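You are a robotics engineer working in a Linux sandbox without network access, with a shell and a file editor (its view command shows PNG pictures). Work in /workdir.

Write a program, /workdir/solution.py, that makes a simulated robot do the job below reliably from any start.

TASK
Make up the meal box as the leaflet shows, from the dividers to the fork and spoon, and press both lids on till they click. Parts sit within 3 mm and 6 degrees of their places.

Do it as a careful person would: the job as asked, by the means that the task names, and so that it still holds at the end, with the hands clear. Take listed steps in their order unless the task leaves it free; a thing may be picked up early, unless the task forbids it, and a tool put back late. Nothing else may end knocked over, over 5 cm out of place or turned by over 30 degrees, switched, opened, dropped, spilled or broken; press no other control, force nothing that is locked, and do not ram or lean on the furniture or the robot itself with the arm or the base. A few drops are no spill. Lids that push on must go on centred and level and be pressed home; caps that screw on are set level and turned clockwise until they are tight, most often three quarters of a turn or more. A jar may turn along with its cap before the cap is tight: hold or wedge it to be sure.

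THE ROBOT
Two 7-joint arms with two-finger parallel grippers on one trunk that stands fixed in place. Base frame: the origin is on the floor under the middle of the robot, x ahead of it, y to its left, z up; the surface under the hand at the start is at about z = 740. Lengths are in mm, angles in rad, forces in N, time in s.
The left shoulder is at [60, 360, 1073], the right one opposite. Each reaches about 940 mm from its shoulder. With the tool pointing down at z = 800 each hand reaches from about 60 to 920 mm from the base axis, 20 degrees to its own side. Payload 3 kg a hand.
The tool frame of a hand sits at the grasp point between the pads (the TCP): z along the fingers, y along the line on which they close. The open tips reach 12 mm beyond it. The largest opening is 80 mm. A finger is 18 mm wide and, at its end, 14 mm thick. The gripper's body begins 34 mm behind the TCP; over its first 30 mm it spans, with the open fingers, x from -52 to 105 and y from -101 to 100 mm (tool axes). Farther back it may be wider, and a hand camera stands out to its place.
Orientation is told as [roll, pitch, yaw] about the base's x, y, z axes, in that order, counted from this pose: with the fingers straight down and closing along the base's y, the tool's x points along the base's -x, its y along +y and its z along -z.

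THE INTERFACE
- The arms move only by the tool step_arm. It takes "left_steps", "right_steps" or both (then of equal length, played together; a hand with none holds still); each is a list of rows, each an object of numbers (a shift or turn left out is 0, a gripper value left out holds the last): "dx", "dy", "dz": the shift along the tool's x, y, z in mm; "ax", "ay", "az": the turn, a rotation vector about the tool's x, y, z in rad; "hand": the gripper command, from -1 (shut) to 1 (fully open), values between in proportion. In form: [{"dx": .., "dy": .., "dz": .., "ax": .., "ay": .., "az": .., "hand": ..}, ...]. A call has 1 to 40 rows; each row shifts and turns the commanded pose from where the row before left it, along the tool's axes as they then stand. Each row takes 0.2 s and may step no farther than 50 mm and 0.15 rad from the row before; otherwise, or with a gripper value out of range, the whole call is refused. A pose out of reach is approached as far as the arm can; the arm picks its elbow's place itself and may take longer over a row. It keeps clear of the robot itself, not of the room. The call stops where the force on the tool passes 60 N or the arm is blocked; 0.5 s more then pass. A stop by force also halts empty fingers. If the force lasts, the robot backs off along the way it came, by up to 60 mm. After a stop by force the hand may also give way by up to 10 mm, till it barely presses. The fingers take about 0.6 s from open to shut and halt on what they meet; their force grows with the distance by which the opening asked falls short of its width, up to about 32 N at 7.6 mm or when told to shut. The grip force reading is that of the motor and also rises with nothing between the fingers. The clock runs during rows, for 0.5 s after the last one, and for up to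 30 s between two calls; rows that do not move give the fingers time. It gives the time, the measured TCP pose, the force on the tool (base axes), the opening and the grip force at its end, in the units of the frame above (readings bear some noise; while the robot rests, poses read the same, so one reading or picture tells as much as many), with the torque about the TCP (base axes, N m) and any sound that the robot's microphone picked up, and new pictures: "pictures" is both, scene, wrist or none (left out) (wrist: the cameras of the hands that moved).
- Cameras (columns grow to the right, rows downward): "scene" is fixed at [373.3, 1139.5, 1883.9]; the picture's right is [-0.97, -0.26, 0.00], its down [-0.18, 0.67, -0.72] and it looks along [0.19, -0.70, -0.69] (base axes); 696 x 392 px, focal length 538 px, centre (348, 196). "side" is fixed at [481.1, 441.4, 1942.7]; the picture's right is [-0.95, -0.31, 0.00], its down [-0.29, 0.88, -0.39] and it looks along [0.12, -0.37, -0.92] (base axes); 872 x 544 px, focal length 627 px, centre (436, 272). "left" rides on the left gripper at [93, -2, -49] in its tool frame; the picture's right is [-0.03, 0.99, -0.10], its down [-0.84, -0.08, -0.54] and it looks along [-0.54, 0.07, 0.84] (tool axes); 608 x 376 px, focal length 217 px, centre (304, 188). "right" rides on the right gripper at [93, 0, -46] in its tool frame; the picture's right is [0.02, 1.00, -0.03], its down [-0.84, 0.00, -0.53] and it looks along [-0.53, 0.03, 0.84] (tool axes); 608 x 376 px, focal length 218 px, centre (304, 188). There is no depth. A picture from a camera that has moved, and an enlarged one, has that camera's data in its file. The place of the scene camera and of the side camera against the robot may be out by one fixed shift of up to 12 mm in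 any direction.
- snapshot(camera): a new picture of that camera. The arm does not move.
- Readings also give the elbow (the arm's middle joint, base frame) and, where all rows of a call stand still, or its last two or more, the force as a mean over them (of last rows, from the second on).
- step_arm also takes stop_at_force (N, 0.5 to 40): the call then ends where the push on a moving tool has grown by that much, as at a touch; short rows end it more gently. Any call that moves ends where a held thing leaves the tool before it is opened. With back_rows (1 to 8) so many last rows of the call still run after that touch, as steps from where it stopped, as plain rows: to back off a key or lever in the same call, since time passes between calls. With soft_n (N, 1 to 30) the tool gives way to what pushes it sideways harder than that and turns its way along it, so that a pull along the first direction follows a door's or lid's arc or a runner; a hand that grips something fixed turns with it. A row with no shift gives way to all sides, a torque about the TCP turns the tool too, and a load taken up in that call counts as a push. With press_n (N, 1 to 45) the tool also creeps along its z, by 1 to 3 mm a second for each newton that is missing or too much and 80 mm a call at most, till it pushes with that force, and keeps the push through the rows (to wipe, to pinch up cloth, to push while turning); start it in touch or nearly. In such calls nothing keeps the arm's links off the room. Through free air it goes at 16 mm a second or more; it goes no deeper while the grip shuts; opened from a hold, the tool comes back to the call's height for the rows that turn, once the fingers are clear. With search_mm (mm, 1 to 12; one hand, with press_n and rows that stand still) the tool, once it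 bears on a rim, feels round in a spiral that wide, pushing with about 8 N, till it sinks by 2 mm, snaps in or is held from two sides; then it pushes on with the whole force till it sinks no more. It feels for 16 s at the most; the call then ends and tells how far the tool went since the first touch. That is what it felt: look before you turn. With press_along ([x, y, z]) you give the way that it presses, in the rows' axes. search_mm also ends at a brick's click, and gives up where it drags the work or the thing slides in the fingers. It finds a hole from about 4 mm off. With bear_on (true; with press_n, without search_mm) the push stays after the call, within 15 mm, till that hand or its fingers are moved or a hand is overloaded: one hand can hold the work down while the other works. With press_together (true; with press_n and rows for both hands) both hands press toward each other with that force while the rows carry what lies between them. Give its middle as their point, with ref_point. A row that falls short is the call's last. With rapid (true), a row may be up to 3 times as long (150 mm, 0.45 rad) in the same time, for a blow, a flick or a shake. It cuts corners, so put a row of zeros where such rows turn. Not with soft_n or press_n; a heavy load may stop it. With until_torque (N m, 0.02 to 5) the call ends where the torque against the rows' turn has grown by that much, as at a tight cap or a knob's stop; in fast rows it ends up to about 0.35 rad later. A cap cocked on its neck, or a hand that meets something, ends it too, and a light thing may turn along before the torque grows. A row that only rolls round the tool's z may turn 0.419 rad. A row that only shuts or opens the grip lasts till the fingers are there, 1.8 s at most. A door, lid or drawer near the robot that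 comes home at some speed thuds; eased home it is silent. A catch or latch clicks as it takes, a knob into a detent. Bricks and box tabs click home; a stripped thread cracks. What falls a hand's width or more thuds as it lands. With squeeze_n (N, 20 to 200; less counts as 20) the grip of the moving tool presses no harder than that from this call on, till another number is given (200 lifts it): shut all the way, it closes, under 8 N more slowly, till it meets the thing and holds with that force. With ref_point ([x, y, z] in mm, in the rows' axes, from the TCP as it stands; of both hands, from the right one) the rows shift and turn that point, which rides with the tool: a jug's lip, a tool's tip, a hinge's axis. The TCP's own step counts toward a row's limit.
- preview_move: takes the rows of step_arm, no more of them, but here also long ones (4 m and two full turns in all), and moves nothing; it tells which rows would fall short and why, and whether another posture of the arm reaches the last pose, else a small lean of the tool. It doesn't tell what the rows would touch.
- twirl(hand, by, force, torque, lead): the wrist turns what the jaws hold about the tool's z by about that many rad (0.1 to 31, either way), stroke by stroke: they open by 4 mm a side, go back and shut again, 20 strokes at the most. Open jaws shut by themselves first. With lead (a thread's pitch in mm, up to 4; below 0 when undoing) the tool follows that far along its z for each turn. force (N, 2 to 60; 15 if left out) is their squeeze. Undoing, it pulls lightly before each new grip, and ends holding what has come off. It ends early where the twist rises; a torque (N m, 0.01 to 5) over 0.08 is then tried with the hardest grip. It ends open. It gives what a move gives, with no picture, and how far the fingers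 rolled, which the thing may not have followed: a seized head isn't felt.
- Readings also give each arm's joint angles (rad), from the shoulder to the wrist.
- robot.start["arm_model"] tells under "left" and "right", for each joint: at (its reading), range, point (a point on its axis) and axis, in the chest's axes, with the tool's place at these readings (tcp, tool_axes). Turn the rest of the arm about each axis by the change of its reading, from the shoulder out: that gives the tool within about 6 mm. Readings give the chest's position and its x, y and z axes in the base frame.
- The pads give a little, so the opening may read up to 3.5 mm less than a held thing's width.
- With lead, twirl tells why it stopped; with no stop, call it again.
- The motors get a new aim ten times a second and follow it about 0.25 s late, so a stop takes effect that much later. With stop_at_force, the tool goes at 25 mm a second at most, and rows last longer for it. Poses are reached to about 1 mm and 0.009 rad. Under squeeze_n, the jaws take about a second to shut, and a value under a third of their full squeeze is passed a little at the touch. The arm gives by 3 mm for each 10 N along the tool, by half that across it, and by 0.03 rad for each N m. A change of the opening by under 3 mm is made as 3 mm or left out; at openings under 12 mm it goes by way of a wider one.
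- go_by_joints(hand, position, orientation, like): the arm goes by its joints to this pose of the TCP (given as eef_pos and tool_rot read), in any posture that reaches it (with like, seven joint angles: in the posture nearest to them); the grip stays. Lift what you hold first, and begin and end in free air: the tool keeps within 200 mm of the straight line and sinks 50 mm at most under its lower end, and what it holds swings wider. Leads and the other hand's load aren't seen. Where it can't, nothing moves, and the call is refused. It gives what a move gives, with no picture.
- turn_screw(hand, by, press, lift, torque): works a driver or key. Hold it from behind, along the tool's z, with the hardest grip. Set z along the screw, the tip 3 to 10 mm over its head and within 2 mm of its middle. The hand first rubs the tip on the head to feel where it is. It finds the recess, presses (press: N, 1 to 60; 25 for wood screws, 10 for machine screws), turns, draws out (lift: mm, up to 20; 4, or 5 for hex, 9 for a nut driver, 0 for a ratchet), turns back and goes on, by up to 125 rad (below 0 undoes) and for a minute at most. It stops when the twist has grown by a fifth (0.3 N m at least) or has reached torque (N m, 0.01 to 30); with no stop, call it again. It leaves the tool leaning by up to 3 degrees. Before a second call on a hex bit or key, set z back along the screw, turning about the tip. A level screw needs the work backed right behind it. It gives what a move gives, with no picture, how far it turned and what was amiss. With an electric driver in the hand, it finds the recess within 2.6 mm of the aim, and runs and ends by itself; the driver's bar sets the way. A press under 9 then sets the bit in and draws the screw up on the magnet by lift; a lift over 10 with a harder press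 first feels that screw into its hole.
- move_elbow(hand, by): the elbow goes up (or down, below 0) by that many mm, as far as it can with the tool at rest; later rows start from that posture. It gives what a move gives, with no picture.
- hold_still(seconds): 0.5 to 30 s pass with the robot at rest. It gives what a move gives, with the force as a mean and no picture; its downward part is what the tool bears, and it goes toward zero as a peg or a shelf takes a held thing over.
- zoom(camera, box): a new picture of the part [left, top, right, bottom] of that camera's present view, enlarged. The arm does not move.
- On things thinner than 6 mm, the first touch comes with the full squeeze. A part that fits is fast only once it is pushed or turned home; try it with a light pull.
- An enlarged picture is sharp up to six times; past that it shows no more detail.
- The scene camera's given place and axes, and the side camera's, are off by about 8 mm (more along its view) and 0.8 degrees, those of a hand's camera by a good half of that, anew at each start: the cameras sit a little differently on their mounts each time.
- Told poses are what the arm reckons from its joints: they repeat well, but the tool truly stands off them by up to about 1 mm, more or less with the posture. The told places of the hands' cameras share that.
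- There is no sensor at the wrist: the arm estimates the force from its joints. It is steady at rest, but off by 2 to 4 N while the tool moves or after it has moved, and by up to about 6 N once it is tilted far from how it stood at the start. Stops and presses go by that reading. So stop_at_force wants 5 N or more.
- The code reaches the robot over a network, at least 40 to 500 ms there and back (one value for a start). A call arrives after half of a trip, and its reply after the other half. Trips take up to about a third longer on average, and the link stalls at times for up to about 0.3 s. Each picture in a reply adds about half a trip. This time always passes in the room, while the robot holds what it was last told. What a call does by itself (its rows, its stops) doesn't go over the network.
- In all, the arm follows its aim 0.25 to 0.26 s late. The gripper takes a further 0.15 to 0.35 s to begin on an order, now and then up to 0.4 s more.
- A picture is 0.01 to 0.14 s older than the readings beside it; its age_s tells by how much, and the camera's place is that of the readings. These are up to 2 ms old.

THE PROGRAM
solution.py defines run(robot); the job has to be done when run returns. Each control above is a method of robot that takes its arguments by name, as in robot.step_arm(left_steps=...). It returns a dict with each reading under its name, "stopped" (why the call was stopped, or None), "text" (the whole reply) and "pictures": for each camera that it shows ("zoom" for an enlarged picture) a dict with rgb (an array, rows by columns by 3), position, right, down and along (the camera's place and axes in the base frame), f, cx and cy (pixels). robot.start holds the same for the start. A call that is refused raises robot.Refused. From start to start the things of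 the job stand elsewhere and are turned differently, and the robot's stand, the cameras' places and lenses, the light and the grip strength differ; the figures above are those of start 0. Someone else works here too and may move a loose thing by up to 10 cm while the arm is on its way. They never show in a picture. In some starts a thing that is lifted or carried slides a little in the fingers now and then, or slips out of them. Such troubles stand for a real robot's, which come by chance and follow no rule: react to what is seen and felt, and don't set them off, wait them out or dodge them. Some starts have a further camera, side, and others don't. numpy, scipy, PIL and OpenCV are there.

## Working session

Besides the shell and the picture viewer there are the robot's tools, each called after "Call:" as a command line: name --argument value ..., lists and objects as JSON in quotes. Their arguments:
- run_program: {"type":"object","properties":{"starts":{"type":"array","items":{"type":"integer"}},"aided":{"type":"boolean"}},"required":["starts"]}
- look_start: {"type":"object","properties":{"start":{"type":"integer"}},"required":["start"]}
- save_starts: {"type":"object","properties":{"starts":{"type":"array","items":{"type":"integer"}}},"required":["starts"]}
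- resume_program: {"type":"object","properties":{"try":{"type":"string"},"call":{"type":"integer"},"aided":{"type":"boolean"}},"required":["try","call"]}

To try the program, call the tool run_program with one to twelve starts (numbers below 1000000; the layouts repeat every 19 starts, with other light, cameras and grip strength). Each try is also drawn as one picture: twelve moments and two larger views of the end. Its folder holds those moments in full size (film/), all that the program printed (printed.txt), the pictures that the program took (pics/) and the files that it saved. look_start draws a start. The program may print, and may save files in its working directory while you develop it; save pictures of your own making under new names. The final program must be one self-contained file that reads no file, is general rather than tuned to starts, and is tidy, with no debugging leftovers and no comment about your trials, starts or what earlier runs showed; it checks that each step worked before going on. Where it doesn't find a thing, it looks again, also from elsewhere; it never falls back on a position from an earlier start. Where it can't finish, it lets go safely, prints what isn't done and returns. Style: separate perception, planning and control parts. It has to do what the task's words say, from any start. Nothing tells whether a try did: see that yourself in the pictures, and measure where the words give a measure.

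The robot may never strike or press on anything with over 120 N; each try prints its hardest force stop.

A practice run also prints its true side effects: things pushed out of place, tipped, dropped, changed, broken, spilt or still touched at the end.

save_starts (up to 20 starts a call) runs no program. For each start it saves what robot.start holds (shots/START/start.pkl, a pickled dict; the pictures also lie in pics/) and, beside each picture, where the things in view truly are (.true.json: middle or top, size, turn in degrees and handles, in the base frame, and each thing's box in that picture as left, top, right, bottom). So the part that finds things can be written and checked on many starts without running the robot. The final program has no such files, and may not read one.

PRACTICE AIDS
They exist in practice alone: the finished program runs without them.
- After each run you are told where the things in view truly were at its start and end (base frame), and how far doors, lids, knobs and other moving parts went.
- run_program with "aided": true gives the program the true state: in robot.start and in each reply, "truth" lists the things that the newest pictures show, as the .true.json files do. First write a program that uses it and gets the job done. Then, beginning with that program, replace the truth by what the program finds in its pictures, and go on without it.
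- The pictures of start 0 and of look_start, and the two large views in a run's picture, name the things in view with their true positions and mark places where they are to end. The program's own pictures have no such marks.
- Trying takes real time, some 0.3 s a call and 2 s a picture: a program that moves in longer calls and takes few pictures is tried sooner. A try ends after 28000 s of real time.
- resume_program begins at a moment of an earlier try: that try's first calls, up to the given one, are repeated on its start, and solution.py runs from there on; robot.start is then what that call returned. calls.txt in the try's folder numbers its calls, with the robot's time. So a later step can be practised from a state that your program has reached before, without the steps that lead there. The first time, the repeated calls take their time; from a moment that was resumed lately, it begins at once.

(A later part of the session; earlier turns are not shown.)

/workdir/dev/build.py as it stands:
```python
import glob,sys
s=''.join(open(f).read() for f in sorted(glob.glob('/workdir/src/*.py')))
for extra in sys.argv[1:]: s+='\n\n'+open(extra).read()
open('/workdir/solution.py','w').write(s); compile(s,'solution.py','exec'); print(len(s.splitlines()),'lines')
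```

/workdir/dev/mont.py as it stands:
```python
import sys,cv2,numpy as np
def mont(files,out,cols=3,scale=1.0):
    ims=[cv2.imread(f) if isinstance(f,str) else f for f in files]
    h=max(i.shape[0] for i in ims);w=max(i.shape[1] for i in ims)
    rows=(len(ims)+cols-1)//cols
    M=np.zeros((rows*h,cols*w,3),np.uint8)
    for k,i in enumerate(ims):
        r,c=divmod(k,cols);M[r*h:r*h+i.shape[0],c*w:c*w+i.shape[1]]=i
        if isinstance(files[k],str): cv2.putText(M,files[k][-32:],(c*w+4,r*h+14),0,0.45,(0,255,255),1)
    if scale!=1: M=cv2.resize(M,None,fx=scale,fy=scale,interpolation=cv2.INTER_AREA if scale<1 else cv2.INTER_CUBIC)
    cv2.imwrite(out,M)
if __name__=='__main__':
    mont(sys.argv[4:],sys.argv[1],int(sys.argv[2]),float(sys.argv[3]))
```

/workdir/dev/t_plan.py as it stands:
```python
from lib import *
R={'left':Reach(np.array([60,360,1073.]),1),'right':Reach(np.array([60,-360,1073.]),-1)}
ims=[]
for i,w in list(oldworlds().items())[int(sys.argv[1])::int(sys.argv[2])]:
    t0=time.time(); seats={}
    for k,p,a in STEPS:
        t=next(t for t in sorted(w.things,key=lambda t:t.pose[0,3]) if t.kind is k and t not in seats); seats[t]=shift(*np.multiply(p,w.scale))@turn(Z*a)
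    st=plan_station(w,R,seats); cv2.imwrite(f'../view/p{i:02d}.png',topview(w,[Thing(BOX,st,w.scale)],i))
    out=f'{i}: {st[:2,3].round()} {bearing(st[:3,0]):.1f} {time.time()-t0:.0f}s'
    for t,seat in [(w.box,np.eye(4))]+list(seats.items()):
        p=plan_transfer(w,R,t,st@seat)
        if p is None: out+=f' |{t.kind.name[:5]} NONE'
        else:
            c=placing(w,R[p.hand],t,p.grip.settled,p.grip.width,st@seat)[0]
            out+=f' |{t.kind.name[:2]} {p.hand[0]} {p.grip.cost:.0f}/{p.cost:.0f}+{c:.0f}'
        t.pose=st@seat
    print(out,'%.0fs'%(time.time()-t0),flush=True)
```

```bash
cd /workdir
wc -l src/*; cut -c1-210 runs/008_start2/trace.txt; ls runs/008_start2/pics | sed -n '9,14p'
```

```text
   98 src/00_geometry.py
  238 src/10_shapes.py
  495 src/20_perception.py
  368 src/30_planning.py
  141 src/40_control.py
  318 src/50_job.py
 1658 total
   #1 t3 l {} p[ 569.9  549.7 1030.2] F[ 1.7 -0.6  0.9] gap 80.0 0.0N  {"left joints allow a turn about the tool's z of": [2.967, -2.618], "right joints allow a turn about the tool's z of": [2.618, -3.142]}
   #4 t6 l {} p[ 569.8  549.9 1030.2] F[ 1.6 -0.6  0.9] gap 80.0 0.0N  {"left joints allow a turn about the tool's z of": [2.967, -2.618], "right joints allow a turn about the tool's z of": [2.618, -3.142]}
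   #7 t10 l {} p[ 569.8  549.9 1030.2] F[ 1.6 -0.5  0.9] gap 20.4 0.1N  {"left joints allow a turn about the tool's z of": [2.967, -2.618], "right joints allow a turn about the tool's z of": [2.618, -3.142]}
   #10 t14 l {} p[ 589.8  199.4 1030.4] F[1.2 0.9 0.6] gap 80.0 0.1N  {"left joints allow a turn about the tool's z of": [3.84, -1.745], "right joints allow a turn about the tool's z of": [1.745, -4.014]}
   #13 t18 l {} p[ 760.1  220.5 1030.6] F[-0.2  0.1 -1.7] gap 80.0 0.2N  {"left joints allow a turn about the tool's z of": [4.189, -1.92], "right joints allow a turn about the tool's z of": [1.92, -4.189]}
   #16 t22 l {} p[ 769.8  480.5 1019.8] F[ 0.5 -0.4  0.1] gap 80.0 0.0N  {"left joints allow a turn about the tool's z of": [2.443, -3.665], "right joints allow a turn about the tool's z of": [3.491, -2.618]}
   #19 t27 l {} p[ 790.   409.7 1019.5] F[ 1.6  1.  -0.1] gap 80.0 0.1N  {"left joints allow a turn about the tool's z of": [1.047, -5.061], "right joints allow a turn about the tool's z of": [4.887, -1.222]}
  E0 find_box -> box[812.6 186.8 761.7]  |  7s
  E1 calibrate ->   |  0s
  E2 find_leaflet ->   |  0s
   #22 t41 r {} p[ 459.9 -449.8  981.9] F[1.5 1.2 0.2] gap 80.0 0.0N  {"right joints allow a turn about the tool's z of": [2.443, -4.189]}
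   #23 t44 l {} p[814.1 188.5 935.4] F[0.1 0.2 0.3] gap 80.0 0.1N  {"left joints allow a turn about the tool's z of": [2.793, -3.142]}
   #25 t48 l {} p[ 790.2  194.5 1002.5] F[ 2.4 -0.1  0.1] gap 80.0 0.1N  {"left joints allow a turn about the tool's z of": [3.84, -2.094]}
   #27 t51 l {} p[810.1 187.2 935.8] F[1.1 0.6 0.1] gap 80.0 0.0N  {"left joints allow a turn about the tool's z of": [4.712, -1.222]}
   #29 t56 l {} p[461.4 450.3 982.8] F[ 1.8 -0.3 -0.6] gap 80.0 0.0N  {"left joints allow a turn about the tool's z of": [4.189, -2.443]}
   #30 t60 r {} p[749.5 139.4 917.7] F[0.6 1.3 0.2] gap 80.0 0.1N  {"right joints allow a turn about the tool's z of": [2.269, -3.665]}
   #32 t62 r {} p[705.8 117.3 968.1] F[ 0.4  0.4 -0.3] gap 80.0 0.1N  {"right joints allow a turn about the tool's z of": [2.269, -4.014]}
   #34 t64 r {} p[741.3 153.1 917.7] F[-0.3  1.4 -0.7] gap 80.0 0.0N  {"right joints allow a turn about the tool's z of": [1.92, -4.014]}
  E3 calibrate ->   |  1s
  E4 identify -> long divider[709.4 565.1 769.3]  |  2s
  E5 identify -> short divider[755.6 415.5 769.7]  |  2s
  E6 identify -> short divider[704.5 406.7 769.9]  |  2s
  E7 identify -> rice tub[565.  360.6 779.1]  |  1s
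  E8 identify -> stew tub[526.  473.1 778.5]  |  1s
  E9 identify -> sauce pot[651.8 460.7 776. ]  |  0s
  E10 identify -> pot lid[595.2 621.4 753.1]  |  0s
  E11 identify -> fork[ 702.3 -159.8  768. ]  |  2s
  E12 identify -> spoon[ 616.  -262.1  757.3]  |  1s
  E13 identify -> box lid[ 898.9 -120.2  785.9]  |  3s
#35 take box[812.2 186.5 762.1]
   choose_pick pick left [ 0.  91.9 20.8] z[0.0, 0.0, -1.0] open 15 cost 0.0
   #36 t94 r {} p[ 461.3 -450.1  981.6] F[0.  1.5 0.2] gap 80.0 0.1N  {"right joints allow a turn about the tool's z of": [2.443, -4.189]}
   #37 t98 l {} p[568.6 212.4 961.8] F[-0.1  0.3  1. ] gap 80.0 0.1N  {"left joints allow a turn about the tool's z of": [5.061, -0.698]}
   #39 t101 l {} p[814.3 198.5 961. ] F[ 1.8  0.4 -0.2] gap 80.0 0.0N  {"left joints allow a turn about the tool's z of": [5.236, -0.873]}
  E14 measure box[812.  186.1 762.2] -> True d[-0.4  0.   0.1 -0.  -0.  -0. ] | box:0.96/358,0.98/291 0s
   choose_pick pick left [ 0.  91.9 20.8] z[0.0, 0.0, -1.0] open 15 cost 0.0
   #41 t104 l {} p[730.7 228.2 812.6] F[ 1.1 -0.1 -1.6] gap 15.6 0.0N  {"left joints allow a turn about the tool's z of": [5.411, -1.222]}
   #42 t106 l {} p[730.8 228.2 797.7] F[ 0.5  0.9 -0.6] gap 15.6 0.1N  {"left joints allow a turn about the tool's z of": [5.411, -1.222]}
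   #43 t107 l {} p[730.  228.2 797.3] F[ 0.7 -1.2 -0.9] gap 15.6 0.1N  {"left joints allow a turn about the tool's z of": [5.411, -1.222]}
  E15 missing ->   | box:0.99/184 short:0.00/0 0s
   #45 t111 l {'stop_at_force': 8.0} p[730.  228.6 766.9] F[1.5 0.8 0. ] gap 15.6 0.0N  {"left joints allow a turn about the tool's z of": [5.411, -1.222]}
   #46 t113 l {'squeeze_n': 200.0} p[730.1 228.5 767.1] F[1.7 0.7 0.1] gap 3.2 33.2N  {"left joints allow a turn about the tool's z of": [5.411, -1.222]}
   #47 t114 l {} p[730.1 228.5 767.1] F[1.7 0.7 0.1] gap 3.2 33.0N  {"left joints allow a turn about the tool's z of": [5.411, -1.222]}
   #48 t116 l {} p[729.8 228.9 796.5] F[ 1.5 -0.1 -1.7] gap 3.2 32.8N  {"left joints allow a turn about the tool's z of": [5.411, -1.222]}
   #49 t118 l {} p[646.8 182.2 797.3] F[ 1.6  0.7 -2.4] gap 3.2 32.4N  {"left joints allow a turn about the tool's z of": [4.887, -1.92]}
   #50 t121 l {'stop_at_force': 8.0} p[646.9 182.1 767.1] F[ 0.2  0.2 -1.6] gap 3.2 33.2N  {"left joints allow a turn about the tool's z of": [5.061, -1.92]}
   #51 t123 l {'squeeze_n': 200} p[646.9 182.1 767.1] F[ 0.8 -0.2 -0.7] gap 12.0 0.0N  {"left joints allow a turn about the tool's z of": [5.061, -1.92]}
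   #52 t125 l {} p[647.1 182.2 802.5] F[-0.5  0.8 -0.5] gap 12.0 0.2N  {"left joints allow a turn about the tool's z of": [4.887, -1.92]}
   #53 t127 l {} p[722.7 164.7 962.6] F[1.  0.1 0.4] gap 79.6 0.1N  {"left joints allow a turn about the tool's z of": [4.014, -2.269]}
   #55 t130 l {} p[ 604.8 -111.7  961.9] F[-0.8 -1.1  0.2] gap 79.6 0.0N  {"left joints allow a turn about the tool's z of": [4.363, -1.745]}
  E16 measure box[682.7  97.4 762.1] -> True d[ 0.5  0.  -0.  -0.  -0.  -0. ] | box:1.00/296,1.00/216 0s
#56 take long divider[709.4 565.1 769.3] 200.00
   choose_pick pick left [ 0.   0.  24.9] z[0.0, 0.0, -1.0] open 15 cost 0.0
   #57 t136 l {} p[639.9 483.2 897.9] F[1.5 0.2 0. ] gap 79.6 0.2N  {"left joints allow a turn about the tool's z of": [2.967, -3.316]}
   #59 t139 l {} p[820.6 597.1 898. ] F[ 2.  -0.5 -0.4] gap 79.6 0.2N  {"left joints allow a turn about the tool's z of": [2.443, -3.491]}
  E17 measure long divider[709.3 565.4 768.9] -> True d[ 0.4 -0.1 -0.3 -0.2 -0.1  0. ] | long :0.97/168,0.92/170 0s
   choose_pick pick left [ 0.   0.  24.9] z[0.0, 0.0, -1.0] open 15 cost 0.0
   #61 t142 l {} p[709.8 565.2 827.8] F[2.8 0.2 0.7] gap 15.2 0.0N  {"left joints allow a turn about the tool's z of": [2.793, -3.84]}
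   #62 t144 l {} p[710.2 565.9 813. ] F[ 1.5  0.9 -0.7] gap 15.2 0.1N  {"left joints allow a turn about the tool's z of": [2.793, -3.84]}
   #63 t145 l {} p[709.4 565.  810.5] F[ 1.2  0.4 -1.8] gap 15.2 0.0N  {"left joints allow a turn about the tool's z of": [2.793, -3.84]}
  E18 missing ->   | long :0.96/175 short:0.00/0 short:0.86/22 sauce:0.53/36 pot l:1.00/39 0s
   #65 t149 l {'stop_at_force': 8.0} p[710.2 565.5 781.1] F[ 1.7  1.8 -0.5] gap 15.2 0.0N  {"left joints allow a turn about the tool's z of": [2.793, -3.84]}
   #66 t151 l {'squeeze_n': 200.0} p[710.2 565.5 781.2] F[ 1.8  1.8 -0.4] gap 2.4 32.7N  {"left joints allow a turn about the tool's z of": [2.793, -3.84]}
   #67 t152 l {} p[710.2 565.5 781.2] F[ 1.8  1.8 -0.4] gap 2.4 33.1N  {"left joints allow a turn about the tool's z of": [2.793, -3.84]}
#67 put left
   #68 t154 l {} p[709.7 565.3 805.6] F[ 0.6  0.  -3. ] gap 2.4 33.1N  {"left joints allow a turn about the tool's z of": [2.793, -3.84]}
   #69 t162 l {} p[690.7  81.1 814.9] F[ 1.4  1.4 -0.6] gap 2.4 33.1N  {"left joints allow a turn about the tool's z of": [4.887, -1.745]}
   #72 t168 r {} p[ 745.5 -152.5 1072.8] F[0.9 0.6 0.2] gap 80.0 0.0N  {"right joints allow a turn about the tool's z of": [3.84, -2.094]}
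  E19 measure_load long divider(held) box[682.   97.6 762.2] -> True d[ 0.4  0.   0.9  0.1  0.  -0.1] d[-0.6  0.5  0.1  0.  -0.  -0.1] | long :0.99/129,0.99/123,0.94/125,0.91/152 box:1.00/242,1.00/261,0.93/212,
   #75 t170 l {} p[690.5  81.3 814.2] F[ 0.9  0.9 -0.2] gap 2.4 33.4N  {"left joints allow a turn about the tool's z of": [4.887, -1.745]}
   #76 t172 l {'stop_at_force': 8.0} p[690.6  82.1 806.6] F[ 1.  -0.2 -0.7] gap 2.4 32.8N  {"left joints allow a turn about the tool's z of": [4.887, -1.745]}
   #77 t173 l {} p[690.6  81.8 805.5] F[ 0.7 -0.7 -0.3] gap 2.4 32.9N  {"left joints allow a turn about the tool's z of": [4.887, -1.745]}
   #78 t174 l {} p[689.1  82.  804.1] F[ 0.9 -0.2 -1.6] gap 2.4 33.1N  {"left joints allow a turn about the tool's z of": [4.887, -1.745]}
   #79 t179 l {'stop_at_force': 8.0} p[690.1  81.5 775.8] F[0.  0.3 2.9] gap 2.4 33.3N  {"left joints allow a turn about the tool's z of": [4.887, -1.745]}
   lowered to 1.9 True
   #80 t182 l {'squeeze_n': 200} p[690.3  81.5 775.8] F[ 1.6  0.7 -0.9] gap 12.4 0.0N  {"left joints allow a turn about the tool's z of": [4.887, -1.571]}
   #81 t183 l {} p[688.7  81.6 807.7] F[ 1.4 -0.1  0.2] gap 12.4 0.0N  {"left joints allow a turn about the tool's z of": [4.887, -1.745]}
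   #82 t187 r {} p[ 459.7 -449.4  980.9] F[0.4 1.4 0. ] gap 80.0 0.1N  {"right joints allow a turn about the tool's z of": [2.443, -4.189]}
   #83 t189 l {} p[760.1  -3.1 887.6] F[ 2.6  0.1 -1.1] gap 80.0 0.1N  {"left joints allow a turn about the tool's z of": [4.712, -1.222]}
Trying again: the left arm did not get through: out of reach.
#83 recover
#83 take long divider[689.4  81.2 764.4] 200.00
   choose_pick pick left [ 0.   0.  24.9] z[0.0, 0.0, -1.0] open 15 cost 0.0
   #84 t193 l {} p[760.1  -1.9 892. ] F[ 1.7  1.7 -1.4] gap 80.0 0.0N  {"left joints allow a turn about the tool's z of": [4.712, -1.222]}
   #86 t196 l {} p[676.7 195.8 892.9] F[-0.2  0.8 -0.4] gap 80.0 0.1N  {"left joints allow a turn about the tool's z of": [4.887, -1.92]}
  E20 measure long divider[690.   81.5 764. ] -> True d[-0.7 -0.1 -0.5 -0.4 -0.1  0.1] | long :0.84/168,0.90/168 0s
   choose_pick pick right [ 0.   0.  24.9] z[0.0, 0.0, -1.0] open 15 cost 0.0
   #88 t201 l {} p[458.3 449.1 984.4] F[0.5 0.6 0.1] gap 80.0 0.0N  {"left joints allow a turn about the tool's z of": [4.189, -2.443]}
   #89 t205 r {} p[689.6  81.9 819.2] F[-0.3  1.4  0.3] gap 14.8 0.0N  {"right joints allow a turn about the tool's z of": [1.92, -4.189]}
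   #90 t206 r {} p[689.8  81.  804.3] F[-0.4  1.  -0.3] gap 14.8 0.1N  {"right joints allow a turn about the tool's z of": [1.92, -4.189]}
   #91 t208 r {} p[690.2  81.6 805.7] F[0.3 1.4 0.3] gap 14.8 0.1N  {"right joints allow a turn about the tool's z of": [1.92, -4.189]}
  E21 missing ->   | box:1.00/229 long :0.80/164 0s
   #93 t211 r {'stop_at_force': 8.0} p[690.2  81.8 776.1] F[-0.4  0.6  0.4] gap 14.8 0.0N  {"right joints allow a turn about the tool's z of": [1.92, -4.189]}
   #94 t213 r {'squeeze_n': 200.0} p[690.2  81.7 776.3] F[-0.4  0.5  0.4] gap 2.4 33.0N  {"right joints allow a turn about the tool's z of": [1.92, -4.189]}
   #95 t214 r {} p[690.2  81.7 776.3] F[-0.4  0.3  0.5] gap 2.4 32.6N  {"right joints allow a turn about the tool's z of": [1.92, -4.189]}
#95 put right
   #96 t216 r {} p[689.9  81.5 801. ] F[ 0.2  2.1 -0.2] gap 2.4 33.2N  {"right joints allow a turn about the tool's z of": [1.92, -4.189]}
   #97 t217 r {} p[688.9  81.6 810.9] F[ 0.2  1.8 -0.1] gap 2.4 33.2N  {"right joints allow a turn about the tool's z of": [1.92, -4.189]}
   #100 t222 l {} p[ 571.2  289.  1070.5] F[ 2.5  0.4 -1.2] gap 80.0 0.0N  {"left joints allow a turn about the tool's z of": [2.443, -3.316]}
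  E22 measure_load long divider(held) box[682.8  97.2 762.2] -> True d[ 0.4  0.1  0.1  0.1 -0.3  0. ] d[ 0.6 -0.6  0.   0.  -0.   0.2] | long :0.99/130,0.99/124,0.97/104,0.97/153 box:1.00/229,1.00/253,0.97/316,
   #103 t225 r {} p[690.1  81.  810.7] F[0.1 0.7 0.7] gap 2.4 32.9N  {"right joints allow a turn about the tool's z of": [1.92, -4.189]}
   #104 t226 r {'stop_at_force': 8.0} p[690.   81.2 803.9] F[0.2 0.1 0.7] gap 2.4 33.0N  {"right joints allow a turn about the tool's z of": [1.92, -4.189]}
   #105 t227 r {} p[690.2  80.8 802.7] F[0.2 0.4 0.9] gap 2.4 32.4N  {"right joints allow a turn about the tool's z of": [1.92, -4.189]}
   #106 t228 r {} p[690.1  80.9 804.7] F[0.3 0.  0.2] gap 2.4 33.2N  {"right joints allow a turn about the tool's z of": [1.92, -4.189]}
   #107 t234 r {'stop_at_force': 8.0} p[690.9  81.9 776.3] F[-0.4  0.6  1. ] gap 2.4 32.7N stopped in row 21 (right hand): the force on the tool changed by as much as was asked; the commanded pose now lies on t
   lowered to 1.5 True
   #108 t236 r {'squeeze_n': 200} p[690.9  81.9 776.3] F[-0.5  0.5  1.1] gap 12.4 0.2N  {"right joints allow a turn about the tool's z of": [1.92, -4.189]}
   #109 t237 r {} p[690.2  81.3 811.2] F[-1.   0.6  0. ] gap 12.4 0.0N  {"right joints allow a turn about the tool's z of": [1.92, -4.189]}
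   #110 t240 l {} p[458.4 450.4 984.9] F[ 0.  -0.5  0.1] gap 80.0 0.1N  {"left joints allow a turn about the tool's z of": [4.189, -2.443]}
   #111 t242 r {} p[757.9   1.8 893. ] F[-1.4  1.3  0.5] gap 80.0 0.0N  {"right joints allow a turn about the tool's z of": [2.094, -4.014]}
   #113 t245 r {} p[608.2 171.3 893.3] F[-0.3  0.5  1.7] gap 80.0 0.1N  {"right joints allow a turn about the tool's z of": [1.745, -4.363]}
  E23 measure long divider[690.5  81.8 764.5] -> True d[-0.1 -0.1  0.5 -0.2  0.1  0. ] | long :0.86/172,0.94/136 0s
long divider [ 1.1  0.4  2.   0.2 -0.2  0.3]
#114 take short divider[755.6 415.5 769.7] 200.00
   choose_pick pick left [ 0.   0.  24.9] z[0.0, 0.0, -1.0] open 15 cost 0.0
   #115 t251 r {} p[ 459.2 -449.1  983.9] F[-0.8  0.8 -0.1] gap 80.0 0.1N  {"right joints allow a turn about the tool's z of": [2.443, -4.189]}
   #116 t255 l {} p[616.5 356.  884.9] F[2.2 1.  0.1] gap 80.0 0.1N  {"left joints allow a turn about the tool's z of": [2.967, -4.189]}
   #118 t258 l {} p[811.3 390.9 884.9] F[ 0.6  0.  -0.2] gap 80.0 0.0N  {"left joints allow a turn about the tool's z of": [2.443, -3.84]}
  E24 measure short divider[755.7 415.5 768.9] -> True d[ 0.  -0.1 -0.8  0.  -0.2  0.2] | short:0.76/143,0.74/125 0s
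   choose_pick pick left [ 0.   0.  24.9] z[0.0, 0.0, -1.0] open 15 cost 0.0
   #120 t262 l {} p[753.8 417.2 826.9] F[ 1.  -0.4 -0.7] gap 14.8 0.1N  {"left joints allow a turn about the tool's z of": [2.618, -4.014]}
   #121 t263 l {} p[753.9 417.5 812.3] F[ 1.8 -0.2 -0.7] gap 14.8 0.0N  {"left joints allow a turn about the tool's z of": [2.618, -4.014]}
   #122 t264 l {} p[755.5 416.1 810.9] F[ 0.2 -0.3  0.2] gap 14.8 0.1N  {"left joints allow a turn about the tool's z of": [2.618, -4.014]}
  E25 missing ->   | short:0.99/81 short:0.87/85 sauce:0.39/46 0s
   #124 t268 l {'stop_at_force': 8.0} p[756.1 415.8 780.6] F[1.9 1.3 0.3] gap 14.8 0.0N  {"left joints allow a turn about the tool's z of": [2.618, -4.014]}
< truncated lines 133-176 >
...lowered to 1.6 True
   #169 t348 l {'squeeze_n': 200} p[698.2 144.5 775.2] F[0.1 0.7 0.1] gap 12.4 0.1N  {"left joints allow a turn about the tool's z of": [3.316, -3.316]}
   #170 t350 l {} p[696.7 143.7 809.4] F[ 0.3  0.4 -2. ] gap 12.4 0.0N  {"left joints allow a turn about the tool's z of": [3.316, -3.316]}
   #171 t354 r {} p[ 459.1 -448.5  984.2] F[-0.6  0.6 -0.2] gap 80.0 0.0N  {"right joints allow a turn about the tool's z of": [2.443, -4.189]}
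   #172 t356 l {} p[623.   73.5 878.5] F[ 0.7  0.6 -1.1] gap 79.6 0.0N  {"left joints allow a turn about the tool's z of": [3.491, -3.316]}
   #174 t358 l {} p[804.8 150.5 878.3] F[ 2.4  0.  -1.2] gap 79.6 0.0N  {"left joints allow a turn about the tool's z of": [2.967, -3.142]}
  E31 measure short divider[698.1 144.6 763.7] -> True d[ 0.6 -0.1 -0.4  0.2  0.3 -0.1] | short:0.96/125,0.92/119 0s
short divider [ 0.7  0.1  1.2 -0.   0.1 -0.3]
#175 take rice tub[565.  360.6 779.1]
   choose_pick pick left [ 0.   0.  44.1] z[0.0, 0.0, -1.0] open 72 cost 0.0
   #176 t363 l {} p[662.5 247.5 894.2] F[ 2.7  0.1 -0.5] gap 79.6 0.1N  {"left joints allow a turn about the tool's z of": [4.887, -1.92]}
   #178 t366 l {} p[574.5 424.2 893.8] F[1.4 0.  0.5] gap 79.6 0.0N  {"left joints allow a turn about the tool's z of": [4.014, -2.443]}
  E32 measure rice tub[564.7 361.2 778.3] -> True d[ 0.8  0.2 -0.8  0.4 -0.3  0.1] | rice :0.78/225,0.72/335 0s
   choose_pick pick left [ 0.   0.  44.1] z[0.0, 0.0, -1.0] open 72 cost 0.0
   #180 t368 l {} p[564.5 362.3 845.7] F[ 0.5  0.6 -1. ] gap 71.6 0.1N  {"left joints allow a turn about the tool's z of": [4.887, -2.269]}
   #181 t369 l {} p[564.2 362.1 830.1] F[-0.5 -0.5  0.3] gap 71.6 0.1N  {"left joints allow a turn about the tool's z of": [4.887, -2.269]}
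   #182 t371 l {} p[564.2 362.  830.3] F[-0.4 -0.4 -0.2] gap 71.6 0.0N  {"left joints allow a turn about the tool's z of": [4.887, -2.269]}
  E33 missing ->   | rice :0.63/219 stew :0.64/106 sauce:0.13/15 0s
   #184 t375 l {'stop_at_force': 8.0} p[564.7 361.2 800.2] F[ 0.3  1.4 -1. ] gap 71.6 0.0N  {"left joints allow a turn about the tool's z of": [4.887, -2.269]}
   #185 t377 l {'squeeze_n': 20} p[564.7 361.3 800.2] F[ 0.8  1.6 -0.4] gap 59.2 18.7N  {"left joints allow a turn about the tool's z of": [4.887, -2.269]}
   #186 t378 l {} p[564.7 361.3 800.2] F[ 0.8  0.5 -0.9] gap 59.2 18.2N  {"left joints allow a turn about the tool's z of": [4.887, -2.269]}
#186 put left
   #187 t380 l {} p[564.6 361.3 824.6] F[ 0.6 -0.1 -3.8] gap 59.2 18.8N  {"left joints allow a turn about the tool's z of": [4.887, -2.269]}
   #188 t384 l {} p[608.5 107.7 833.2] F[ 0.4  1.  -2.8] gap 59.2 18.7N  {"left joints allow a turn about the tool's z of": [3.491, -3.491]}
   #191 t389 r {} p[ 434.7  -56.4 1084.5] F[-0.5  0.7 -0.7] gap 80.0 0.0N  {"right joints allow a turn about the tool's z of": [2.967, -4.189]}
  E34 measure_load rice tub(held) box[684.7  98.  762.2] -> True d[-0.6  0.1  1.7 -0.1  0.1 -0.3] d[ 0.7 -0.4  0.  -0.  -0.  -0.2] | rice :0.67/195,0.72/284,0.85/81,0.90/141 box:0.98/163,1.00/104,1.00/160,1.00/
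   #194 t391 l {} p[610.1 107.6 831.7] F[ 0.4 -0.7 -3.6] gap 59.2 18.5N  {"left joints allow a turn about the tool's z of": [3.491, -3.316]}
   #195 t393 l {'stop_at_force': 8.0} p[609.9 107.6 824. ] F[ 0.7 -0.9 -3.4] gap 59.2 18.8N  {"left joints allow a turn about the tool's z of": [3.491, -3.316]}
   #196 t394 l {} p[609.9 107.8 823.4] F[ 0.4 -0.1 -2.8] gap 59.2 18.3N  {"left joints allow a turn about the tool's z of": [3.491, -3.316]}
   #197 t395 l {} p[610.5 106.3 822.5] F[ 0.8 -0.8 -3.5] gap 59.2 18.6N  {"left joints allow a turn about the tool's z of": [3.491, -3.316]}
   #198 t401 l {'stop_at_force': 8.0} p[611.1 106.7 795. ] F[ 0.8  0.6 -4. ] gap 59.2 18.6N stopped in row 21 (left hand): the force on the tool changed by as much as was asked; the commanded pose now lies on t
   lowered to 2.3 True
   #199 t403 l {'squeeze_n': 200} p[611.  106.6 795. ] F[ 2.3  0.8 -0.8] gap 63.2 0.1N  {"left joints allow a turn about the tool's z of": [3.491, -3.316]}
   #200 t404 l {} p[610.5 106.9 829.9] F[0.7 0.9 0.4] gap 63.2 0.0N  {"left joints allow a turn about the tool's z of": [3.491, -3.316]}
   #201 t407 r {} p[ 456.8 -449.5  984.7] F[-0.5  1.   1.5] gap 80.0 0.1N  {"right joints allow a turn about the tool's z of": [2.443, -4.189]}
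   #202 t409 l {} p[672.1  94.3 889.4] F[0.9 0.9 1.3] gap 80.0 0.2N  {"left joints allow a turn about the tool's z of": [3.316, -3.316]}
   #204 t412 l {} p[489.6  15.5 888.1] F[1.3 0.2 0. ] gap 80.0 0.1N  {"left joints allow a turn about the tool's z of": [3.84, -3.142]}
  E35 measure rice tub[610.9 106.9 774.1] -> True d[ 0.6  0.4 -0.7  0.9 -0.2  0.2] | rice :0.72/335,0.76/220 0s
rice tub [ 1.  -0.3  1.6  0.9  0.   0.2]
#205 take stew tub[526.  473.1 778.5]
   choose_pick pick left [ 0.   0.  44.1] z[0.0, 0.0, -1.0] open 72 cost 0.0
   #206 t415 l {} p[424.6 360.9 892.7] F[0.6 1.3 0.3] gap 80.0 0.0N  {"left joints allow a turn about the tool's z of": [3.491, -3.142]}
   #208 t418 l {} p[588.1 472.  893.8] F[ 0.4 -0.7  0. ] gap 80.0 0.1N  {"left joints allow a turn about the tool's z of": [2.443, -3.84]}
  E36 measure stew tub[525.6 472.9 778.5] -> True d[-1.1  0.3  0.1  0.7  1.6  0.3] | stew :0.74/224,0.72/337 0s
   choose_pick pick left [ 0.   0.  44.1] z[0.0, 0.0, -1.0] open 72 cost 0.0
   #210 t420 l {} p[525.1 473.1 846.3] F[-0.2  0.  -0.2] gap 72.0 0.1N  {"left joints allow a turn about the tool's z of": [2.443, -4.014]}
   #211 t421 l {} p[525.8 473.3 831.3] F[ 0.2  0.  -0.5] gap 72.0 0.1N  {"left joints allow a turn about the tool's z of": [3.142, -4.014]}
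   #212 t422 l {} p[525.7 473.1 830. ] F[ 1.1 -0.7 -1. ] gap 72.0 0.1N  {"left joints allow a turn about the tool's z of": [3.142, -4.014]}
  E37 missing ->   | stew :0.79/218 sauce:0.00/4 0s
   #214 t426 l {'stop_at_force': 8.0} p[525.6 472.6 800.4] F[ 1.4 -0.5 -0.7] gap 72.0 0.0N  {"left joints allow a turn about the tool's z of": [3.142, -4.014]}
   #215 t428 l {'squeeze_n': 20} p[525.4 472.6 800.3] F[ 1.9  0.2 -0.8] gap 59.2 17.4N  {"left joints allow a turn about the tool's z of": [3.142, -4.014]}
   #216 t430 l {} p[525.4 472.6 800.3] F[ 0.7  0.2 -0.2] gap 59.2 17.5N  {"left joints allow a turn about the tool's z of": [3.142, -4.014]}
#216 put left
   #217 t431 l {} p[525.3 472.8 824.4] F[ 1.2  1.  -3.3] gap 59.2 17.5N  {"left joints allow a turn about the tool's z of": [3.142, -4.014]}
   #218 t435 l {} p[729.5 157.9 852.4] F[ 0.5  1.4 -2.2] gap 59.2 17.8N  {"left joints allow a turn about the tool's z of": [3.142, -3.316]}
   #221 t440 r {} p[ 603.6  -45.  1103.3] F[-0.6  0.8  0. ] gap 80.0 0.1N  {"right joints allow a turn about the tool's z of": [2.793, -2.793]}
  E38 measure_load stew tub(held) box[684.4  98.1 762.2] -> True d[ 0.6 -2.4  1.2 -1.8 -0.9 -0.2] d[-0.2  0.3 -0.  -0.   0.   0. ] | stew :0.78/187,0.83/269,0.79/47,0.74/134 box:0.98/168,0.97/118,0.91/170,1.00/
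   #224 t442 l {} p[728.6 159.5 851.9] F[ 1.2 -0.2 -3.1] gap 59.2 17.6N  {"left joints allow a turn about the tool's z of": [3.142, -3.316]}
   #225 t444 l {'stop_at_force': 8.0} p[728.8 159.4 824.3] F[ 0.8 -1.5 -1.5] gap 59.2 17.6N  {"left joints allow a turn about the tool's z of": [3.142, -3.316]}
   #226 t446 l {} p[728.7 159.6 823.7] F[ 0.6 -1.4 -2.5] gap 59.2 17.7N  {"left joints allow a turn about the tool's z of": [3.142, -3.316]}
   #227 t447 l {} p[729.8 159.4 822.8] F[ 1.7 -0.2 -3.3] gap 59.2 18.2N  {"left joints allow a turn about the tool's z of": [3.142, -3.316]}
   #228 t452 l {'stop_at_force': 8.0} p[729.6 160.5 795.6] F[ 1.   0.8 -3.7] gap 59.2 17.9N stopped in row 21 (left hand): the force on the tool changed by as much as was asked; the commanded pose now lies on t
   lowered to 2.5 True
   #229 t454 l {'squeeze_n': 200} p[729.1 159.6 796. ] F[ 2.3  1.6 -0.5] gap 63.2 0.1N  {"left joints allow a turn about the tool's z of": [3.142, -3.316]}
   #230 t456 l {} p[729.3 158.9 829.9] F[ 2.2 -0.6 -0.1] gap 63.2 0.0N  {"left joints allow a turn about the tool's z of": [3.142, -3.316]}
   #231 t459 r {} p[ 457.  -447.9  984.1] F[-1.   0.4  0.4] gap 80.0 0.0N  {"right joints allow a turn about the tool's z of": [2.443, -4.189]}
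   #232 t461 l {} p[792.2 144.9 888.7] F[1.6 2.  0.1] gap 80.0 0.1N  {"left joints allow a turn about the tool's z of": [2.967, -3.316]}
   #234 t463 l {} p[609.6  67.  889.5] F[1.8 0.5 0.2] gap 80.0 0.1N  {"left joints allow a turn about the tool's z of": [3.491, -3.316]}
  E39 measure stew tub[729.3 160.6 773.2] -> True d[-0.7  1.7 -1.6  0.7  1.  -0. ] | stew :0.74/336,0.72/224 0s
stew tub [ 0.3  2.5  0.8  0.2  0.6 -0.2]
#235 take sauce pot[651.8 460.7 776. ]
   choose_pick pick left [ 0.   0.  29.1] z[0.0, 0.0, -1.0] open 58 cost 0.0
   #236 t468 l {} p[687.4 313.5 892.3] F[ 0.3  0.3 -0.1] gap 80.0 0.1N  {"left joints allow a turn about the tool's z of": [4.189, -2.618]}
   #238 t470 l {} p[689.2 511.3 893.7] F[ 2.4  0.6 -2. ] gap 80.0 0.0N  {"left joints allow a turn about the tool's z of": [3.84, -2.793]}
  E40 measure sauce pot[652.6 460.5 776.8] -> True d[ 1.8  1.   0.9  3.7 -3.4 -0.7] | sauce:0.88/141,0.67/127 0s
   choose_pick pick left [ 0.   0.  29.1] z[0.0, 0.0, -1.0] open 58 cost 0.0
   #240 t473 l {} p[650.3 456.3 836.2] F[ 1.3 -0.2 -1.6] gap 58.0 0.0N  {"left joints allow a turn about the tool's z of": [4.189, -2.793]}
   #241 t474 l {} p[650.8 457.  821.6] F[ 0.9  0.3 -0.2] gap 58.0 0.1N  {"left joints allow a turn about the tool's z of": [4.189, -2.793]}
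   #242 t476 l {} p[650.3 458.3 818.4] F[ 0.7 -1.  -0.8] gap 58.0 0.0N  {"left joints allow a turn about the tool's z of": [4.189, -2.967]}
  E41 missing ->   | sauce:0.58/50 0s
   #244 t480 l {'stop_at_force': 8.0} p[652.1 460.4 788.2] F[0.1 0.7 0.8] gap 58.0 0.1N  {"left joints allow a turn about the tool's z of": [4.189, -2.967]}
   #245 t482 l {'squeeze_n': 20} p[652.2 460.3 788.3] F[0.  0.7 0.8] gap 44.0 19.6N  {"left joints allow a turn about the tool's z of": [4.189, -2.967]}
   #246 t483 l {} p[652.2 460.3 788.3] F[0.1 0.7 0.8] gap 44.0 18.8N  {"left joints allow a turn about the tool's z of": [4.189, -2.967]}
#246 put left
   #247 t485 l {} p[652.1 459.7 813.2] F[ 1.2  1.8 -1.7] gap 44.0 19.0N  {"left joints allow a turn about the tool's z of": [4.189, -2.967]}
   #248 t489 l {} p[670.6 131.8 836.9] F[ 0.3 -0.5  1. ] gap 44.0 18.4N  {"left joints allow a turn about the tool's z of": [4.712, -2.094]}
   #251 t495 r {} p[ 724.6 -102.  1097.8] F[ 0.1 -0.8 -0.5] gap 80.0 0.0N  {"right joints allow a turn about the tool's z of": [3.84, -2.094]}
  E42 measure_load sauce pot(held) box[683.9  97.7 762.2] -> True d[-6.9 -2.   3.4 -3.5  0.1  0. ] d[-0.6 -0.2  0.  -0.  -0.  -0.1] | sauce:1.00/46,1.00/90,0.00/0,0.00/0 box:0.95/159,1.00/90,0.89/224,0.84/62 0s
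   #254 t498 l {} p[676.5 132.9 833.5] F[ 3.1  0.  -0.8] gap 44.0 19.2N  {"left joints allow a turn about the tool's z of": [4.712, -2.094]}
  E43 measure_load sauce pot(held) box[684.1  97.5 762.3] -> True d[-1.3 -0.2  0.6 -0.1  0.4  0.1] d[ 0.1 -0.2  0.  -0.  -0.  -0. ] | sauce:1.00/47,1.00/85,0.00/0,0.00/0 box:1.00/143,1.00/97,0.90/207,0.77/26 0s
   #259 t501 l {} p[678.5 133.1 833.1] F[ 1.4  0.1 -0.7] gap 44.0 18.1N  {"left joints allow a turn about the tool's z of": [4.712, -2.094]}
   #260 t504 l {'stop_at_force': 8.0} p[678.4 132.9 789.1] F[ 0.4 -1.   1.8] gap 44.0 18.7N stopped in row 10 (left hand): the force on the tool changed by as much as was asked; the commanded pose now lies on t
   #261 t507 l {} p[677.1 134.2 832.9] F[ 1.4 -0.9  0.9] gap 44.0 18.1N  {"left joints allow a turn about the tool's z of": [4.712, -2.094]}
  E44 measure_load sauce pot(held) box[684.   97.6 762.3] -> True d[ 0.  -0.   0.1 -0.  -0.4 -0. ] d[-0.   0.1  0.  -0.  -0.   0. ] | sauce:0.98/47,0.99/86,0.00/0,0.00/0 box:1.00/142,1.00/102,0.91/207,0.77/26 0
   #266 t510 l {} p[677.1 134.2 832.8] F[ 1.3 -0.9  0.8] gap 44.0 18.7N  {"left joints allow a turn about the tool's z of": [4.712, -2.094]}
   #267 t513 l {'stop_at_force': 8.0} p[677.6 133.8 788.6] F[-0.4  1.4  6.4] gap 44.0 18.9N  {"left joints allow a turn about the tool's z of": [4.712, -2.094]}
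   #268 t515 l {} p[677.2 134.4 833.3] F[-0.2  0.7  0.3] gap 44.0 18.7N  {"left joints allow a turn about the tool's z of": [4.712, -2.094]}
  E45 measure_load sauce pot(held) box[684.1  97.7 762.3] -> True d[ 0.7  0.  -0.1  0.1 -0.8 -0.1] d[ 0.1  0.1  0.  -0.  -0.   0. ] | sauce:1.00/46,1.00/86,0.00/0,0.00/0 box:1.00/144,1.00/104,0.90/208,0.76/29 0
   #273 t519 l {} p[677.4 134.4 833.3] F[ 0.4  0.5 -0.5] gap 44.0 18.7N  {"left joints allow a turn about the tool's z of": [4.712, -2.094]}
   #274 t522 l {'stop_at_force': 8.0} p[678.5 134.8 788.6] F[1.9 0.9 1.1] gap 44.0 19.0N stopped in row 10 (left hand): the force on the tool changed by as much as was asked; the commanded pose now lies on the 
   #275 t523 l {} p[677.2 133.6 788.1] F[-0.4  3.1  7.4] gap 44.0 19.1N  {"left joints allow a turn about the tool's z of": [4.712, -2.094]}
Trying again: the left arm did not get through: out of reach.
#275 recover
   #276 t526 l {'squeeze_n': 200} p[677.1 133.4 788.1] F[ 0.9  1.2 -0.5] gap 48.8 0.0N  {"left joints allow a turn about the tool's z of": [4.538, -2.094]}
   #277 t527 l {} p[676.9 131.  818.5] F[ 1.6  0.4 -0.1] gap 48.8 0.1N  {"left joints allow a turn about the tool's z of": [4.712, -2.094]}
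 r = f(j, *a, **k)
  File "solution.py", line 1566, in put
    self.driver.settle(arm, raised(goal, entry - 1) @ inv(thing.pose))
    ~~~~~~~~~~~~~~~~~~^^^^^^^^^^^^^^^^^^^^^^^^^^^^^^^^^^^^^^^^^^^^^^^^
  File "solution.py", line 1286, in settle
    self.move({arm: [pose]}, stride, still=1)
    ~~~~~~~~~^^^^^^^^^^^^^^^^^^^^^^^^^^^^^^^^
  File "solution.py", line 1282, in move
    raise Mishap(f"the {arm.name} arm did not get through: {stopped or 'out of reach'}")
<run_path>.Mishap: the left arm did not get through: out of reach

During handling of the above exception, another exception occurred:

Traceback (most recent call last):
  File "solution.py", line 1729, in run
    try: _run(spy)
         ~~~~^^^^^
  File "solution.py", line 1658, in run
    Job(robot).run()
    ~~~~~~~~~~~~~~^^
  File "solution.py", line 1651, in run
    self.attempt(self.fit_part, thing)
    ~~~~~~~~~~~~^^^^^^^^^^^^^^^^^^^^^^
  File "solution.py", line 1644, in attempt
    self.recover()
    ~~~~~~~~~~~~^^
  File "solution.py", line 1716, in g
    r = f(j, *a, **k)
  File "solution.py", line 1634, in recover
    self.let_go(arm)
    ~~~~~~~~~~~^^^^^
  File "solution.py", line 1528, in let_go
    self.driver.move({arm: [backed_off(arm.aim, 35)]}, 12)
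    ~~~~~~~~~~~~~~~~^^^^^^^^^^^^^^^^^^^^^^^^^^^^^^^^^^^^^^
  File "solution.py", line 1282, in move
    raise Mishap(f"the {arm.name} arm did not get through: {stopped or 'out of reach'}")
<run_path>.Mishap: the left arm did not get through: out of reach

END t 527.2 calls 277 views 96 cpu 57
002_left.json
002_left.png
003_right.json
003_right.png
006_zoom.json
006_zoom.png
```

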